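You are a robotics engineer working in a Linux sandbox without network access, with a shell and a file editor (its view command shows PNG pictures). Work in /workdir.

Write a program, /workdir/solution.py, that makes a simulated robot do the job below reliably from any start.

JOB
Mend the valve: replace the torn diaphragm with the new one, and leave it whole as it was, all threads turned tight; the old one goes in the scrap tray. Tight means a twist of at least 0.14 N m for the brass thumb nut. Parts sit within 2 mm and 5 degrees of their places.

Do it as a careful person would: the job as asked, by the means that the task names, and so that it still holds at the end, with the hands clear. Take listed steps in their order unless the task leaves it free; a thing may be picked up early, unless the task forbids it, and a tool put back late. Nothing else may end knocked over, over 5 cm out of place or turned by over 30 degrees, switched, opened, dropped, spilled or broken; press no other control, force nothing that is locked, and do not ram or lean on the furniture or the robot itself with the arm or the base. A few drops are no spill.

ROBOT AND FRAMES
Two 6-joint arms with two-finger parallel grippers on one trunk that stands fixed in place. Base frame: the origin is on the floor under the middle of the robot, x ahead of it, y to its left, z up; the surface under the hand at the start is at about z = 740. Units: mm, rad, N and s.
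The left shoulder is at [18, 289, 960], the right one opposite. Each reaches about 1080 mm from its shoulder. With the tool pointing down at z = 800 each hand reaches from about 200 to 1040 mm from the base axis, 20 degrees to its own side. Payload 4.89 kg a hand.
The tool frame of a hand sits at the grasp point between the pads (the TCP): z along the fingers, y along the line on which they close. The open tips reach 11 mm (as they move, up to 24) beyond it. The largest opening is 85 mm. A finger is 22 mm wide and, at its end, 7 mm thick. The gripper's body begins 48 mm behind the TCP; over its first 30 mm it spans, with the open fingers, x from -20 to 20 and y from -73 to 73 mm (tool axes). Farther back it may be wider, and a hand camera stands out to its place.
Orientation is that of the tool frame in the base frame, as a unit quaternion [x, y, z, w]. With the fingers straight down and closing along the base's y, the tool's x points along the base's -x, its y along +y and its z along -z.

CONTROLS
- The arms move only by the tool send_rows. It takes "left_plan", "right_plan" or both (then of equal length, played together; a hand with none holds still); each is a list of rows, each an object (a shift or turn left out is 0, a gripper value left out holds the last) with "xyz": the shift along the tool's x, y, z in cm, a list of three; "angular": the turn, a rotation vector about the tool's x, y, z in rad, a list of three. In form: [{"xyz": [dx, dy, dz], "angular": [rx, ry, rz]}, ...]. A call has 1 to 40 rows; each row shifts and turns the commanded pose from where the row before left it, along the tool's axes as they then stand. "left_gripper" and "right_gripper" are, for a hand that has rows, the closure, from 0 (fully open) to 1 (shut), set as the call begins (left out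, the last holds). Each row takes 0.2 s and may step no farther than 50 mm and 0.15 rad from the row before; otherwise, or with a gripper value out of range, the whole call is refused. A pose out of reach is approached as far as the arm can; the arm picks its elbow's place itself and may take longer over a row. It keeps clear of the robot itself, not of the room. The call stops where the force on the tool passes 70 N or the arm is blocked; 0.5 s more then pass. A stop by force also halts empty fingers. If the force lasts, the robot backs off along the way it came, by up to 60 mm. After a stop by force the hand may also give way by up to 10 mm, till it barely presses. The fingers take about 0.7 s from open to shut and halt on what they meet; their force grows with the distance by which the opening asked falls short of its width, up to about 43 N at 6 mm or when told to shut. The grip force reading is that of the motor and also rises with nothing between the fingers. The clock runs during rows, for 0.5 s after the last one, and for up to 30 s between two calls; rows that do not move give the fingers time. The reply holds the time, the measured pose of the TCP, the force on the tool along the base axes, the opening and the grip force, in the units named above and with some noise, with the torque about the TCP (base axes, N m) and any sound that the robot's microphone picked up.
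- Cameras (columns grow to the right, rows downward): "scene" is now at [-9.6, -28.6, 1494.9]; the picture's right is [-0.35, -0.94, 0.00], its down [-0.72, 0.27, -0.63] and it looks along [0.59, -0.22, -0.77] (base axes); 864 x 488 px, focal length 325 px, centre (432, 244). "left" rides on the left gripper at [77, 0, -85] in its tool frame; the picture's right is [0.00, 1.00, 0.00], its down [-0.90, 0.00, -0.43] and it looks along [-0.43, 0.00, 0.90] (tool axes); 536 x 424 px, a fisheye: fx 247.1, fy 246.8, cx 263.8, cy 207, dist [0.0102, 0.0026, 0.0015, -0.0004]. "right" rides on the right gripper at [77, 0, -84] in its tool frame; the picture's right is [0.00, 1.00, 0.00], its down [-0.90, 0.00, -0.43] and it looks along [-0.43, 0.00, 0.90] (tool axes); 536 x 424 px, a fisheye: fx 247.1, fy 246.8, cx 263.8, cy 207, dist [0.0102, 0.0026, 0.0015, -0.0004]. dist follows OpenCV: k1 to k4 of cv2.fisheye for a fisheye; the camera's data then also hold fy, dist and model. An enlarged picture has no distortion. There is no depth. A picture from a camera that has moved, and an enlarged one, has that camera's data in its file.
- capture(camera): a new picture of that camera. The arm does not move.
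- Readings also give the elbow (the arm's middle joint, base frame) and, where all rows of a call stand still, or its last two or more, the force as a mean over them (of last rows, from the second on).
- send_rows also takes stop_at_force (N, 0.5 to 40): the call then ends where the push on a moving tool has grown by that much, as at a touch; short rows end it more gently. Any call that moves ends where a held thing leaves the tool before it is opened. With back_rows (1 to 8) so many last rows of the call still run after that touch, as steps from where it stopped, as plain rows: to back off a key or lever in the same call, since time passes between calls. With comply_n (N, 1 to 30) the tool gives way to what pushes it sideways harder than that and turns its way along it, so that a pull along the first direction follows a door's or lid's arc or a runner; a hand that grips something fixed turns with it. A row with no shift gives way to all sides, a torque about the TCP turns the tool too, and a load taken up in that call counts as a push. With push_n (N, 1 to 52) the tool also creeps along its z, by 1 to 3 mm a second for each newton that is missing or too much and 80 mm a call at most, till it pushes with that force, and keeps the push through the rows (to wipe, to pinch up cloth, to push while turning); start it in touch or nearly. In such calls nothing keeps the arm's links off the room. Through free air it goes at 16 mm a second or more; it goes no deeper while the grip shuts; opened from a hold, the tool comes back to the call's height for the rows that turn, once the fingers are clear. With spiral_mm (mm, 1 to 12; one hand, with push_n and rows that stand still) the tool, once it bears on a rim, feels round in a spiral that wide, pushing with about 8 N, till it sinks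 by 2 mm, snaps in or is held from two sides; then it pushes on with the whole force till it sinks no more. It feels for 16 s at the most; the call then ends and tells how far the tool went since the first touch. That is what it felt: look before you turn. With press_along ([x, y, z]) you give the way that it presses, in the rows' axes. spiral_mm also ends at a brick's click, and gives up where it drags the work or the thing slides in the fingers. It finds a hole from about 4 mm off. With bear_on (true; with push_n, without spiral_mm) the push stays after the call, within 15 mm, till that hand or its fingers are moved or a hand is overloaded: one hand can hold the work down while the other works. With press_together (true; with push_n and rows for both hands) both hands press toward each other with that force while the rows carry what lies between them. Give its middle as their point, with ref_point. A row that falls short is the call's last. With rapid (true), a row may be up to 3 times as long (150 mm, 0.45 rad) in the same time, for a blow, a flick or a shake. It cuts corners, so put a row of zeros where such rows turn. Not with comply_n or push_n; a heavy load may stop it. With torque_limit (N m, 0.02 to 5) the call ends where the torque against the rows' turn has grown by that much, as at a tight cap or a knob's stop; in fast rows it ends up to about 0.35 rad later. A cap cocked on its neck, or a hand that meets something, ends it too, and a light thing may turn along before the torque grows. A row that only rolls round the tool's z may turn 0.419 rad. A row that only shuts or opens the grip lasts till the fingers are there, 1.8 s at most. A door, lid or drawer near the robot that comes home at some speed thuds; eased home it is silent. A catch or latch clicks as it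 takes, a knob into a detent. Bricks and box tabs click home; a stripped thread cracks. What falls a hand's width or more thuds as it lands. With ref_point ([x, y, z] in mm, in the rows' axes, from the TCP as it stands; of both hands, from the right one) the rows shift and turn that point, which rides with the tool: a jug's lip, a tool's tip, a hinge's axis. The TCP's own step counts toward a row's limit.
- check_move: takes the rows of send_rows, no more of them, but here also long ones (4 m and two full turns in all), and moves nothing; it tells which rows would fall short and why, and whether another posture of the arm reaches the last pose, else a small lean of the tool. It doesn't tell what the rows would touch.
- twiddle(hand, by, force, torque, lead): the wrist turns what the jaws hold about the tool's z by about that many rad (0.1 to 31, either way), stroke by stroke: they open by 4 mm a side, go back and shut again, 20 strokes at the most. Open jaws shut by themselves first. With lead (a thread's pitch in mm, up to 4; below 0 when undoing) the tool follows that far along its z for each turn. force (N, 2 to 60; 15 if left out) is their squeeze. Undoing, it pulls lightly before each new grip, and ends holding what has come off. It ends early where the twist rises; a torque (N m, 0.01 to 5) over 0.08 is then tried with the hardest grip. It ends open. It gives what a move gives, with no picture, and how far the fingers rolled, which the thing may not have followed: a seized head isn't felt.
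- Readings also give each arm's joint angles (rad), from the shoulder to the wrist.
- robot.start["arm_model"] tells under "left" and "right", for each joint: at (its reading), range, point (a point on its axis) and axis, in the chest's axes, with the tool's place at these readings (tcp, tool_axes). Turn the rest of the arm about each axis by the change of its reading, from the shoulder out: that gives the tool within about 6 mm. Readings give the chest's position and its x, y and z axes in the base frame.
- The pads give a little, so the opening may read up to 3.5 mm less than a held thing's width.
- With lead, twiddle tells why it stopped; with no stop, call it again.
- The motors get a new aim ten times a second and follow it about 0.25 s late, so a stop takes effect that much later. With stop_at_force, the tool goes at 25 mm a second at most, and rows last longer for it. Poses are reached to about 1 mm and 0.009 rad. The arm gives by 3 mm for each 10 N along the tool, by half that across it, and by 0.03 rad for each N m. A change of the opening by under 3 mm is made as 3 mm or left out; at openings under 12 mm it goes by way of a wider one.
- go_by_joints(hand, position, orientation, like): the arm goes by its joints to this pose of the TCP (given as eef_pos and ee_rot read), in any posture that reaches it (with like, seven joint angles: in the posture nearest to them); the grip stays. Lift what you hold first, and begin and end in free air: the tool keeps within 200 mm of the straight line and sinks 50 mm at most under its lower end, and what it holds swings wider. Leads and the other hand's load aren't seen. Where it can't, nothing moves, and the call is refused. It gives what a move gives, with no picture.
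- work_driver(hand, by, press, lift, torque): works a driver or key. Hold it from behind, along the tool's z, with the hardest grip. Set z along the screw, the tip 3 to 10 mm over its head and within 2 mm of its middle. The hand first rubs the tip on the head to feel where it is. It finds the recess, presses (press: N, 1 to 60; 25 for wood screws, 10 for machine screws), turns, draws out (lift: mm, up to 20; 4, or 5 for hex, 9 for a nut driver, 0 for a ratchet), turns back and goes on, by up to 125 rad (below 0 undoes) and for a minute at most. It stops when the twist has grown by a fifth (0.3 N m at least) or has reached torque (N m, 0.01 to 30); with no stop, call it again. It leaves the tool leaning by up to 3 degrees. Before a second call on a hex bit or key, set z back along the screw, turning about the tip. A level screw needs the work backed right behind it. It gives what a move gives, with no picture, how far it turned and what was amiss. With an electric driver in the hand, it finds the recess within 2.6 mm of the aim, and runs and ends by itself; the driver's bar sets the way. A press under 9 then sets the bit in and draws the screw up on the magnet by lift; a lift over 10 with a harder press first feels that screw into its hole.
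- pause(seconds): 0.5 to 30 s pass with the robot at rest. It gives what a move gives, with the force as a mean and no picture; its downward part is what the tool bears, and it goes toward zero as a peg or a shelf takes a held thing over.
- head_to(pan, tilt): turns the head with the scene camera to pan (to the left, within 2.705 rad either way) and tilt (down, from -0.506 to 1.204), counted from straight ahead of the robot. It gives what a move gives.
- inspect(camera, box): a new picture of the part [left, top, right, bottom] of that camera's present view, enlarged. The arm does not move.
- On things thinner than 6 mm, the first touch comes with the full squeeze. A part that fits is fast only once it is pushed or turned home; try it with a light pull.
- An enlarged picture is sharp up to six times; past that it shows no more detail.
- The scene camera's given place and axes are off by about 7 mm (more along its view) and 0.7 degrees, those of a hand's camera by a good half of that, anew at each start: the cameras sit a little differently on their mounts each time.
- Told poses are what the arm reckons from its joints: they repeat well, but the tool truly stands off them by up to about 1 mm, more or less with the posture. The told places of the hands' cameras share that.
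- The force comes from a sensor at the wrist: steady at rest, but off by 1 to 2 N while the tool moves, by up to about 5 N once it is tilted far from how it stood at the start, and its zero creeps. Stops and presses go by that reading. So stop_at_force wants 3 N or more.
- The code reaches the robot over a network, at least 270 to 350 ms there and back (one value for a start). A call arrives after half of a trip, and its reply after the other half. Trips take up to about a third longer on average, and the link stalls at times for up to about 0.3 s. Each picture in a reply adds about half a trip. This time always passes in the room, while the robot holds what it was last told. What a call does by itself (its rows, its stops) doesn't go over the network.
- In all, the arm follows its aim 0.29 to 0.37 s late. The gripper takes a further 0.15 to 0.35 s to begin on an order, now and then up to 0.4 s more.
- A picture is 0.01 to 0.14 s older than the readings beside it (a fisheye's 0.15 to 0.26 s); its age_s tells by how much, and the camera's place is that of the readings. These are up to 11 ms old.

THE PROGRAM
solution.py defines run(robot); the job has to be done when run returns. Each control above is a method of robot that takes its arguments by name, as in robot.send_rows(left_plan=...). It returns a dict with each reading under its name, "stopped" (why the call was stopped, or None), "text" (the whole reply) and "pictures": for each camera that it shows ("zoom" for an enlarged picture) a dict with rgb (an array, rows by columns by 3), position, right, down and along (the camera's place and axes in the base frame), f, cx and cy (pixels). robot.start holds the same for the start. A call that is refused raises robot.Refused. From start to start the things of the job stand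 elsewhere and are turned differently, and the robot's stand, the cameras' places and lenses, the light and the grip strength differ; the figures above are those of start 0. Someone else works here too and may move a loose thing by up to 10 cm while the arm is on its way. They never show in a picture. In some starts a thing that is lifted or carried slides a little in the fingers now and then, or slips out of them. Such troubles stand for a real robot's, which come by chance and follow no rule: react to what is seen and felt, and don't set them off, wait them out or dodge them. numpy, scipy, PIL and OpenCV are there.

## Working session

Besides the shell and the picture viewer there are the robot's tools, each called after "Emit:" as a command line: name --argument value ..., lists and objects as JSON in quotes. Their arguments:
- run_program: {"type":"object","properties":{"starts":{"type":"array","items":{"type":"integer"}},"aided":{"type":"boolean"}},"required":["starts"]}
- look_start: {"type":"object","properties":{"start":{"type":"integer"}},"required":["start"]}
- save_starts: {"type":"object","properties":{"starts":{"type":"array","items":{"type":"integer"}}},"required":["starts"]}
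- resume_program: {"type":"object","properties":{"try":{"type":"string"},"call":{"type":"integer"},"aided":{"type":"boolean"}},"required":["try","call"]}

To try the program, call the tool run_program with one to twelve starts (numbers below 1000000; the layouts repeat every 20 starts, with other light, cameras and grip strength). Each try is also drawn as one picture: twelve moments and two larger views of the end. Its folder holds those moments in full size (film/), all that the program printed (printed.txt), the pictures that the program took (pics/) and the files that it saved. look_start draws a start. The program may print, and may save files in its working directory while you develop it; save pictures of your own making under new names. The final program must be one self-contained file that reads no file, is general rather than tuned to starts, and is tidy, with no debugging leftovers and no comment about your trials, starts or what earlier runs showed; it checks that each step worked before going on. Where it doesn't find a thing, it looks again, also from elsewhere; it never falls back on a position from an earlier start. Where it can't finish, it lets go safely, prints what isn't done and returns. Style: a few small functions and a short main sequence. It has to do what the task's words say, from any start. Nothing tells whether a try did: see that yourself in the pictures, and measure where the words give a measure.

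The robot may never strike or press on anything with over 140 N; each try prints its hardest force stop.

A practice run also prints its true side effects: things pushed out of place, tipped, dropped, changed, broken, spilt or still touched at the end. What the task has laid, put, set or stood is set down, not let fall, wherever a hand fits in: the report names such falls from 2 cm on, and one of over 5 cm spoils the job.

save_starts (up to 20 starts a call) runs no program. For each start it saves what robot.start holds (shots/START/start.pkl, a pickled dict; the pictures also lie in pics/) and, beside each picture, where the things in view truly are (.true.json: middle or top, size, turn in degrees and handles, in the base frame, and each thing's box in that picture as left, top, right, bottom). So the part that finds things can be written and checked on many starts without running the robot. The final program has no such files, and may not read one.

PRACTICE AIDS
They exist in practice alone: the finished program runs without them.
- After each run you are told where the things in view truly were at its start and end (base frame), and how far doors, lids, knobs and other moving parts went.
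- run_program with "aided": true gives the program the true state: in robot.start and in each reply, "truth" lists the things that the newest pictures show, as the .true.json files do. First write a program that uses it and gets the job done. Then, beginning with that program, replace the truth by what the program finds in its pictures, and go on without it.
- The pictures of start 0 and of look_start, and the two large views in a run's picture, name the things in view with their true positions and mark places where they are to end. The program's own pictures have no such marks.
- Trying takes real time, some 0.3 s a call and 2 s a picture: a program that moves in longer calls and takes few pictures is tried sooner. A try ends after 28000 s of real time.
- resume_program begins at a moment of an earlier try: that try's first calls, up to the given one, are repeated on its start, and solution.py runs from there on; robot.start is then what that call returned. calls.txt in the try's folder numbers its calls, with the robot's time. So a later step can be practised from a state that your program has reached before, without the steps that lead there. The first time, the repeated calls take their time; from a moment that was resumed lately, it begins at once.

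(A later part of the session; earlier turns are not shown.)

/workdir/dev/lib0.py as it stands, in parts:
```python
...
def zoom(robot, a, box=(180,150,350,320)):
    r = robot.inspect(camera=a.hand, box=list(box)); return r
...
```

Emit:
resume_program --try "045_start1019" --call 684

```text
start 1019: the program ran to its end; ended at 1565 s after 40 calls; force stops 0; side effects: none; picture: runs/046_start1019/film.png
truly, at the start (base frame, mm): new diaphragm middle [483.0, -54.0, 747.0], turned -87.0 degrees; guide plate middle [620.0, 0.0, 816.0], turned -90.0 degrees; air cylinder middle [620.0, -6.0, 837.0], turned -90.0 degrees; valve cover middle [620.0, 0.0, 862.0], turned -90.0 degrees; brass thumb nut middle [601.0, 19.0, 879.0], turned -90.0 degrees; brass thumb nut middle [639.0, -19.0, 879.0], turned -90.0 degrees; scrap top [670.0, -300.0, 744.0], turned -90.0 degrees; scrap tray middle [670.0, -300.0, 757.0], turned -90.0 degrees; leaflet middle [863.0, 48.0, 873.0], turned -105.0 degrees
truly, at the end (base frame, mm): guide plate middle [620.0, 0.0, 816.0], turned -90.0 degrees; air cylinder middle [620.0, -5.0, 837.0], turned -90.0 degrees; valve cover middle [620.0, 0.0, 862.0], turned -90.0 degrees; brass thumb nut middle [601.0, 19.0, 879.0], turned 74.0 degrees; brass thumb nut middle [639.0, -19.0, 879.0], turned 14.0 degrees; torn diaphragm middle [669.0, -300.0, 751.0], turned -90.0 degrees; scrap top [670.0, -300.0, 744.0], turned -90.0 degrees
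START TEXT: clock: 1499.4
left_eef_pos: [639.6, -18.4, 899.5]
left_ee_rot: [-0.333, 0.943, -0.001, -0.002]
left_contact_force: [0.6, 0.3, 0.1]
left_mean force: [0.49, 0.21, 0.21]
left_moment: [-0.08, 0.1, 0.02]
left_opening: 32.5
left_grip_force: 0.1
left_joint angles: [0.461, 0.646, 0.0, 1.34, 1.984, 1.567, 1.141]
left_elbow: [285.9, 300.0, 1300.0]
right_eef_pos: [399.8, -500.8, 1149.6]
right_ee_rot: [0.001, 1.0, 0.003, -0.001]
right_contact_force: [0.1, 0.3, -0.4]
right_mean force: [0.09, 0.34, -0.25]
right_moment: [0.0, 0.03, 0.0]
right_opening: 23.4
right_grip_force: 0.1
right_joint angles: [-0.632, -0.403, 0.0, 1.869, 1.461, 1.566, -0.628]
right_elbow: [-69.8, -316.1, 1351.1]
chest position: [-0.1, 0.0, 960.0]
chest axes: [[1.0, 0.0, 0.0], [0.0, 1.0, 0.0], [0.0, 0.0, 1.0]]
head pan, tilt: [-0.297, 0.892]
fingers rolled: 0.14
strokes: 2
stopped: the twist at the wrist rose to the torque asked fo
back thumb nut twist against further tightening, steps of 1.7 deg: [0.1, 0.17, 0.18, 0.17, 0.14, 0.11, 0.1, 0.09, 0.02, 0.02] None
front thumb nut twist against further tightening, steps of 1.7 deg: [0.04, -0.04, -0.05, -0.06, -0.1, 0.02, 0.15, 0.17, 0.28] None
```

```bash
cd /workdir && cp dev/final_v2.py solution.py && ls runs | sed 's/_start.*//' | uniq -c | tr '\n' ';'; echo; grep -h "===== tighten" runs/035_*/log.txt runs/032_*/log.txt| sed -E 's/ +/ /g' | cut -c1-170 | head -50; grep -l probe runs/*/log.txt; grep -h probe runs/*/log.txt | cut -c1-1200
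```

```text
      1 002;      1 003;      1 004;      1 005;      1 006;      1 007;      1 008;      8 009;      8 010;      3 011;      1 012;      1 013;      1 014;      1 015;      1 016;      1 017;      1 018;      1 019;      1 020;      1 021;      1 022;      8 023;      1 024;      1 025;      1 026;     10 027;     10 028;      1 029;      1 030;      1 031;     12 032;     12 033;     12 034;     12 035;     12 036;      1 037;     12 038;      1 039;      1 041;      1 042;     12 043;      1 044;     12 045;      1 046;
[ 608 1372s 2690r] ===== tighten front thumb nut at [601.34 18.86 880.38] tilt 1.5 yaw -5.5 | err [ 0.34 -0.14 1.38] tilt 0 yaw 78.0
[ 615 1396s 2739r] ===== tighten back thumb nut at [639.49 -19.14 880.07] tilt 0.9 yaw -3.0 | err [ 0.49 -0.14 1.07] tilt 0 yaw 75.0
[ 711 1644s 2945r] ===== tighten front thumb nut at [602.23 19.01 880.22] tilt 1.1 yaw -3.8 | err [1.23 0.01 1.22] tilt 0 yaw 72.0
[ 718 1669s 2998r] ===== tighten back thumb nut at [640.54 -18.93 879.88] tilt 1.0 yaw -1.1 | err [1.54 0.07 0.88] tilt 0 yaw 73.0
[ 644 1468s 2689r] ===== tighten front thumb nut at [701.81 119.16 879.12] tilt 0.5 yaw -0.2 | err [0.81 0.16 0.12] tilt 0 yaw 80.0
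[ 651 1490s 2735r] ===== tighten back thumb nut at [739.9 81.31 879.41] tilt 0.9 yaw -3.1 | err [0.9 0.31 0.41] tilt 0 yaw 48.0
[ 662 1534s 2749r] ===== tighten front thumb nut at [601.39 19.21 879.84] tilt 1.4 yaw 0.4 | err [0.39 0.21 0.84] tilt 0 yaw 69.0
[ 669 1560s 2804r] ===== tighten back thumb nut at [639.35 -18.89 879.59] tilt 0.8 yaw 1.7 | err [0.35 0.11 0.59] tilt 0 yaw 75.0
[ 601 1195s 1818r] ===== tighten front thumb nut at [551.38 -31.2 880.43] tilt 0.8 yaw 2.3 | err [ 0.38 -0.2 1.43] tilt 0 yaw 64.0
[ 608 1216s 1859r] ===== tighten back thumb nut at [589.42 -69.1 880.75] tilt 0.2 yaw -3.8 | err [ 0.42 -0.1 1.75] tilt 0 yaw 60.0
[ 659 1532s 3010r] ===== tighten front thumb nut at [750.76 68.63 879.58] tilt 1.0 yaw -2.1 | err [-0.24 -0.37 0.58] tilt 0 yaw 93.0
[ 666 1553s 3058r] ===== tighten back thumb nut at [788.78 30.51 879.67] tilt 0.9 yaw -4.9 | err [-0.22 -0.49 0.67] tilt 0 yaw 105.0
[ 594 1203s 1832r] ===== tighten front thumb nut at [601.6 -30.59 879.99] tilt 1.1 yaw -0.2 | err [0.6 0.41 0.99] tilt 0 yaw 61.0
[ 601 1223s 1872r] ===== tighten back thumb nut at [639.37 -68.79 880.38] tilt 0.9 yaw -3.5 | err [0.37 0.21 1.38] tilt 0 yaw 65.0
[ 671 1579s 3071r] ===== tighten front thumb nut at [651.15 18.89 879.29] tilt 0.5 yaw -1.4 | err [ 0.15 -0.11 0.29] tilt 0 yaw 41.0
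[ 677 1601s 3121r] ===== tighten back thumb nut at [688.97 -19.12 879.07] tilt 0.7 yaw -0.3 | err [-0.03 -0.12 0.07] tilt 0 yaw 48.0
[ 628 1386s 2624r] ===== tighten front thumb nut at [601.36 -31.69 880.2 ] tilt 1.0 yaw -0.4 | err [ 0.36 -0.69 1.2 ] tilt 0 yaw 60.0
[ 635 1408s 2667r] ===== tighten back thumb nut at [639.14 -69.54 880.55] tilt 1.0 yaw -1.4 | err [ 0.14 -0.54 1.55] tilt 0 yaw 65.0
[ 607 1398s 2724r] ===== tighten front thumb nut at [650.77 19.29 879.11] tilt 1.3 yaw 1.3 | err [-0.23 0.29 0.11] tilt 0 yaw 69.0
[ 614 1421s 2763r] ===== tighten back thumb nut at [688.65 -19.07 879.77] tilt 0.9 yaw 2.5 | err [-0.35 -0.07 0.77] tilt 0 yaw 79.0
[ 613 1464s 2919r] ===== tighten front thumb nut at [651.29 118.46 879.82] tilt 1.4 yaw -1.6 | err [ 0.29 -0.54 0.82] tilt 0 yaw 81.0
[ 620 1487s 2970r] ===== tighten back thumb nut at [689.36 80.44 879.86] tilt 1.0 yaw -0.7 | err [ 0.36 -0.56 0.86] tilt 0 yaw 80.0
[ 606 1399s 2588r] ===== tighten front thumb nut at [650.24 168.66 880.17] tilt 0.8 yaw 0.2 | err [-0.76 -0.34 1.17] tilt 0 yaw 86.0
[ 613 1422s 2623r] ===== tighten back thumb nut at [688.34 130.51 880.16] tilt 0.3 yaw -4.2 | err [-0.66 -0.49 1.16] tilt 0 yaw 37.0
[ 676 1495s 1840r] ===== tighten front thumb nut at [551.1 -31.73 879.35] tilt 1.3 yaw -2.9 | err [ 0.1 -0.73 0.35] tilt 0 yaw 85.0
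[ 592 1214s 1513r] ===== tighten front thumb nut at [601.31 -30.46 879.67] tilt 0.6 yaw -1.8 | err [0.31 0.54 0.67] tilt 0 yaw 14.0
[ 599 1235s 1550r] ===== tighten back thumb nut at [639.37 -68.65 879.73] tilt 0.7 yaw -1.3 | err [0.37 0.35 0.73] tilt 0 yaw 59.0
[ 595 1256s 1508r] ===== tighten front thumb nut at [650.94 18.81 879.71] tilt 1.6 yaw 1.0 | err [-0.06 -0.19 0.71] tilt 0 yaw 34.0
[ 601 1277s 1540r] ===== tighten back thumb nut at [688.94 -19.3 880.02] tilt 1.3 yaw -5.5 | err [-0.06 -0.3 1.02] tilt 0 yaw 33.0
[ 637 1343s 1578r] ===== tighten front thumb nut at [600.16 -31.16 879.74] tilt 1.5 yaw -0.4 | err [-0.84 -0.16 0.74] tilt 0 yaw 23.0
[ 644 1366s 1613r] ===== tighten back thumb nut at [637.97 -69.13 879.76] tilt 1.0 yaw -0.2 | err [-1.03 -0.13 0.76] tilt 0 yaw -1.0
[ 632 1331s 1559r] ===== tighten front thumb nut at [650.86 17.79 879.24] tilt 0.9 yaw 1.8 | err [-0.14 -1.21 0.24] tilt 0 yaw 17.0
[ 639 1353s 1594r] ===== tighten back thumb nut at [688.85 -20.43 878.85] tilt 0.9 yaw -1.1 | err [-0.15 -1.43 -0.15] tilt 0 yaw 59.0
[ 590 1202s 1448r] ===== tighten front thumb nut at [651.6 118.39 880.13] tilt 0.8 yaw 0.1 | err [ 0.6 -0.61 1.13] tilt 0 yaw 73.0
[ 597 1223s 1482r] ===== tighten back thumb nut at [689.54 80.61 880.6 ] tilt 0.4 yaw 1.3 | err [ 0.54 -0.39 1.6 ] tilt 0 yaw 78.0
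[ 588 1258s 1469r] ===== tighten front thumb nut at [700.5 -30.63 879.74] tilt 1.4 yaw -0.1 | err [-0.5 0.37 0.74] tilt 0 yaw 72.0
[ 595 1281s 1507r] ===== tighten back thumb nut at [738.66 -68.87 879.94] tilt 1.3 yaw -2.3 | err [-0.34 0.13 0.94] tilt 0 yaw 16.0
[ 615 1270s 1529r] ===== tighten front thumb nut at [751.77 170.06 879.93] tilt 0.7 yaw 0.2 | err [0.77 1.06 0.93] tilt 0 yaw -14.0
[ 622 1291s 1565r] ===== tighten back thumb nut at [789.7 131.94 879.7 ] tilt 0.6 yaw 0.8 | err [0.7 0.94 0.7 ] tilt 0 yaw 26.0
[ 589 1222s 1504r] ===== tighten front thumb nut at [700.42 68.63 879.4 ] tilt 0.8 yaw 0.4 | err [-0.58 -0.37 0.4 ] tilt 0 yaw 74.0
[ 596 1243s 1541r] ===== tighten back thumb nut at [738.45 30.58 879.42] tilt 0.6 yaw -2.3 | err [-0.55 -0.42 0.42] tilt 0 yaw 75.0
[ 612 1245s 1474r] ===== tighten front thumb nut at [651.63 69.67 880.88] tilt 0.9 yaw 1.3 | err [0.63 0.67 1.88] tilt 0 yaw 35.0
[ 619 1268s 1513r] ===== tighten back thumb nut at [689.72 31.66 881.31] tilt 0.6 yaw -2.7 | err [0.72 0.66 2.31] tilt 0 yaw -5.0
[ 666 1396s 1716r] ===== tighten front thumb nut at [651.29 168.76 879.93] tilt 1.0 yaw 0.7 | err [ 0.29 -0.24 0.93] tilt 0 yaw 41.0
[ 673 1419s 1756r] ===== tighten back thumb nut at [689.25 130.66 880.21] tilt 0.7 yaw -4.7 | err [ 0.25 -0.34 1.21] tilt 0 yaw -42.0
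runs/026_start7/log.txt
[  14  1146s  1062r] probe front thumb nut 1 [(0.1, 65.0), (0.1, 64.0), (0.12, 64.0), (0.04, 64.0), (-0.01, 64.0), (-0.06, 64.0)]
[  41  1200s  1178r] probe front thumb nut 1 [(0.36, 48.0), (0.35, 46.0), (0.36, 44.0), (0.3, 43.0), (0.36, 43.0), (0.26, 42.0), (0.32, 42.0), (0.23, 41.0), (0.2, 41.0), (0.11, 41.0), (0.26, 40.0), (0.21, 40.0)]
[  80  1273s  1337r] probe back thumb nut -1 [(0.02, 8.0), (0.11, 8.0), (0.06, 8.0), (0.13, 8.0), (0.05, 8.0), (-0.11, 8.0), (-0.18, 9.0), (-0.19, 10.0), (-0.15, 12.0), (-0.17, 14.0), (-0.16, 16.0), (-0.14, 18.0), (-0.1, 20.0), (-0.16, 22.0), (-0.08, 24.0), (-0.11, 26.0), (-0.06, 28.0), (-0.09, 30.0), (-0.09, 32.0), (-0.1, 34.0), (-0.06, 36.0), (-0.04, 38.0), (-0.06, 41.0), (-0.04, 43.0)]
[ 145  1388s  1648r] probe back thumb nut 1 [(0.21, -3.0), (0.39, -4.0), (0.38, -6.0), (0.44, -7.0), (0.33, -7.0), (0.23, -8.0), (0.3, -8.0), (0.23, -9.0), (0.22, -9.0), (0.25, -10.0), (0.22, -10.0), (0.15, -10.0), (0.15, -10.0), (0.16, -11.0), (0.09, -11.0), (0.09, -11.0), (0.06, -11.0), (0.01, -11.0), (-0.02, -11.0), (-0.05, -11.0), (-0.09, -11.0), (-0.05, -11.0), (-0.12, -11.0), (-0.13, -10.0), (0.03, -10.0), (0.17, -11.0), (0.24, -11.0), (0.28, -11.0), (0.32, -12.0), (0.28, -13.0), (0.26, -13.0), (0.2, -14.0), (0.28, -14.0), (0.24, -15.0), (0.24, -15.0), (0.26, -15.0), (0.26, -16.0), (0.18, -16.0), (0.16, -16.0), (0.15, -16.0), (0.13, -16.0), (0.13, -16.0), (0.08, -16.0), (0.08, -16.0), (-0.01, -16.0), (-0.02, -16.0), (-0.07, -16.0), (-0.06, -16.0), (-0.07, -16.0), (0.0, -16.0)]
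```

```bash
cd /workdir && cmp solution.py dev/final_v2.py && cmp solution.py runs/045_start1023/solution.py && echo "solution.py is the tested clean build"; python3 - <<'E'
import glob
from PIL import Image, ImageDraw
runs=sorted(glob.glob('runs/045_start*'))
sz=118
idx=[-31,-27,-23,-17,-13,-1]
W=Image.new('RGB',(sz*12,sz*len(idx)))
for c,r in enumerate(runs):
    f=sorted(glob.glob(r+'/pics/*zoom.png'))
    for k,i in enumerate(idx):
        im=Image.open(f[i]).convert('RGB').resize((sz,sz),Image.LANCZOS)
        ImageDraw.Draw(im).text((2,2),r[-4:]+' '+f[i].split('/')[-1][:3],fill=(255,0,255))
        W.paste(im,(c*sz,k*sz))
W.save('pics/a.png')
E
```

```text
solution.py is the tested clean build
```

View /workdir/pics/a.png

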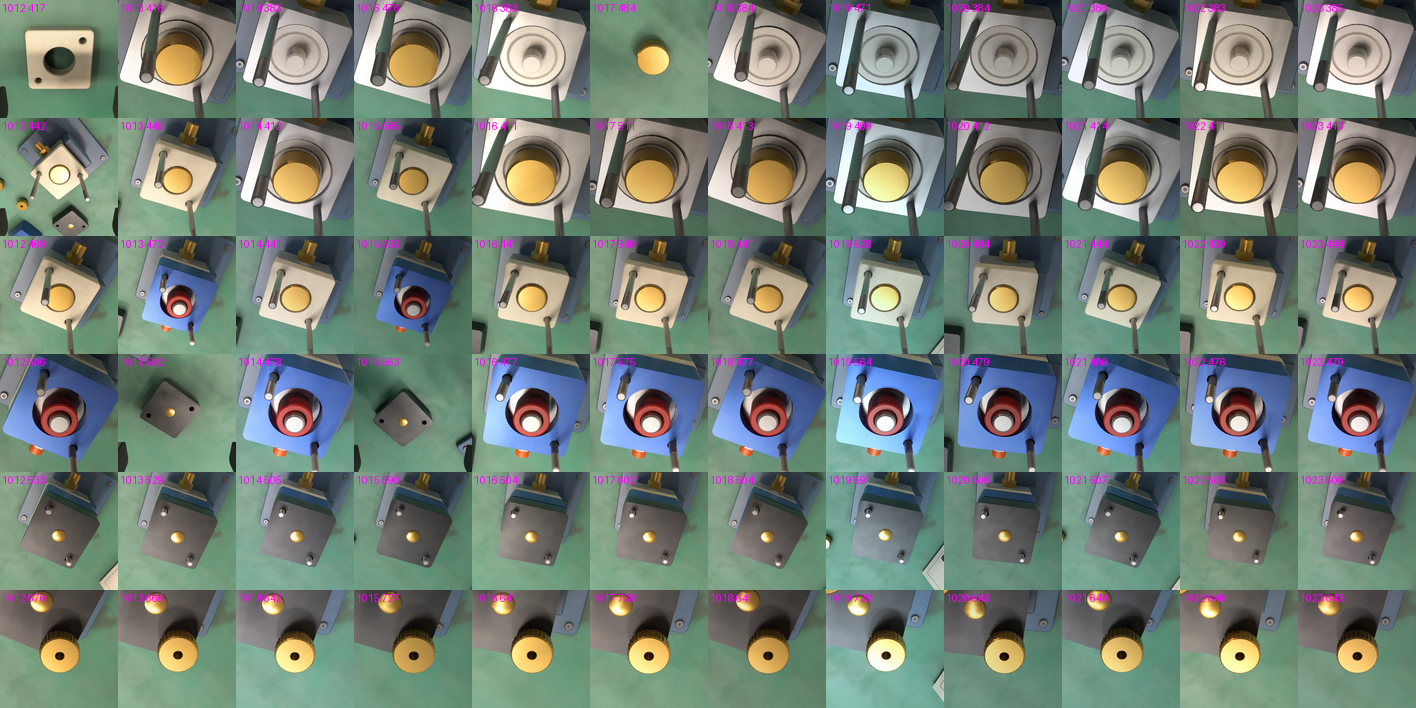

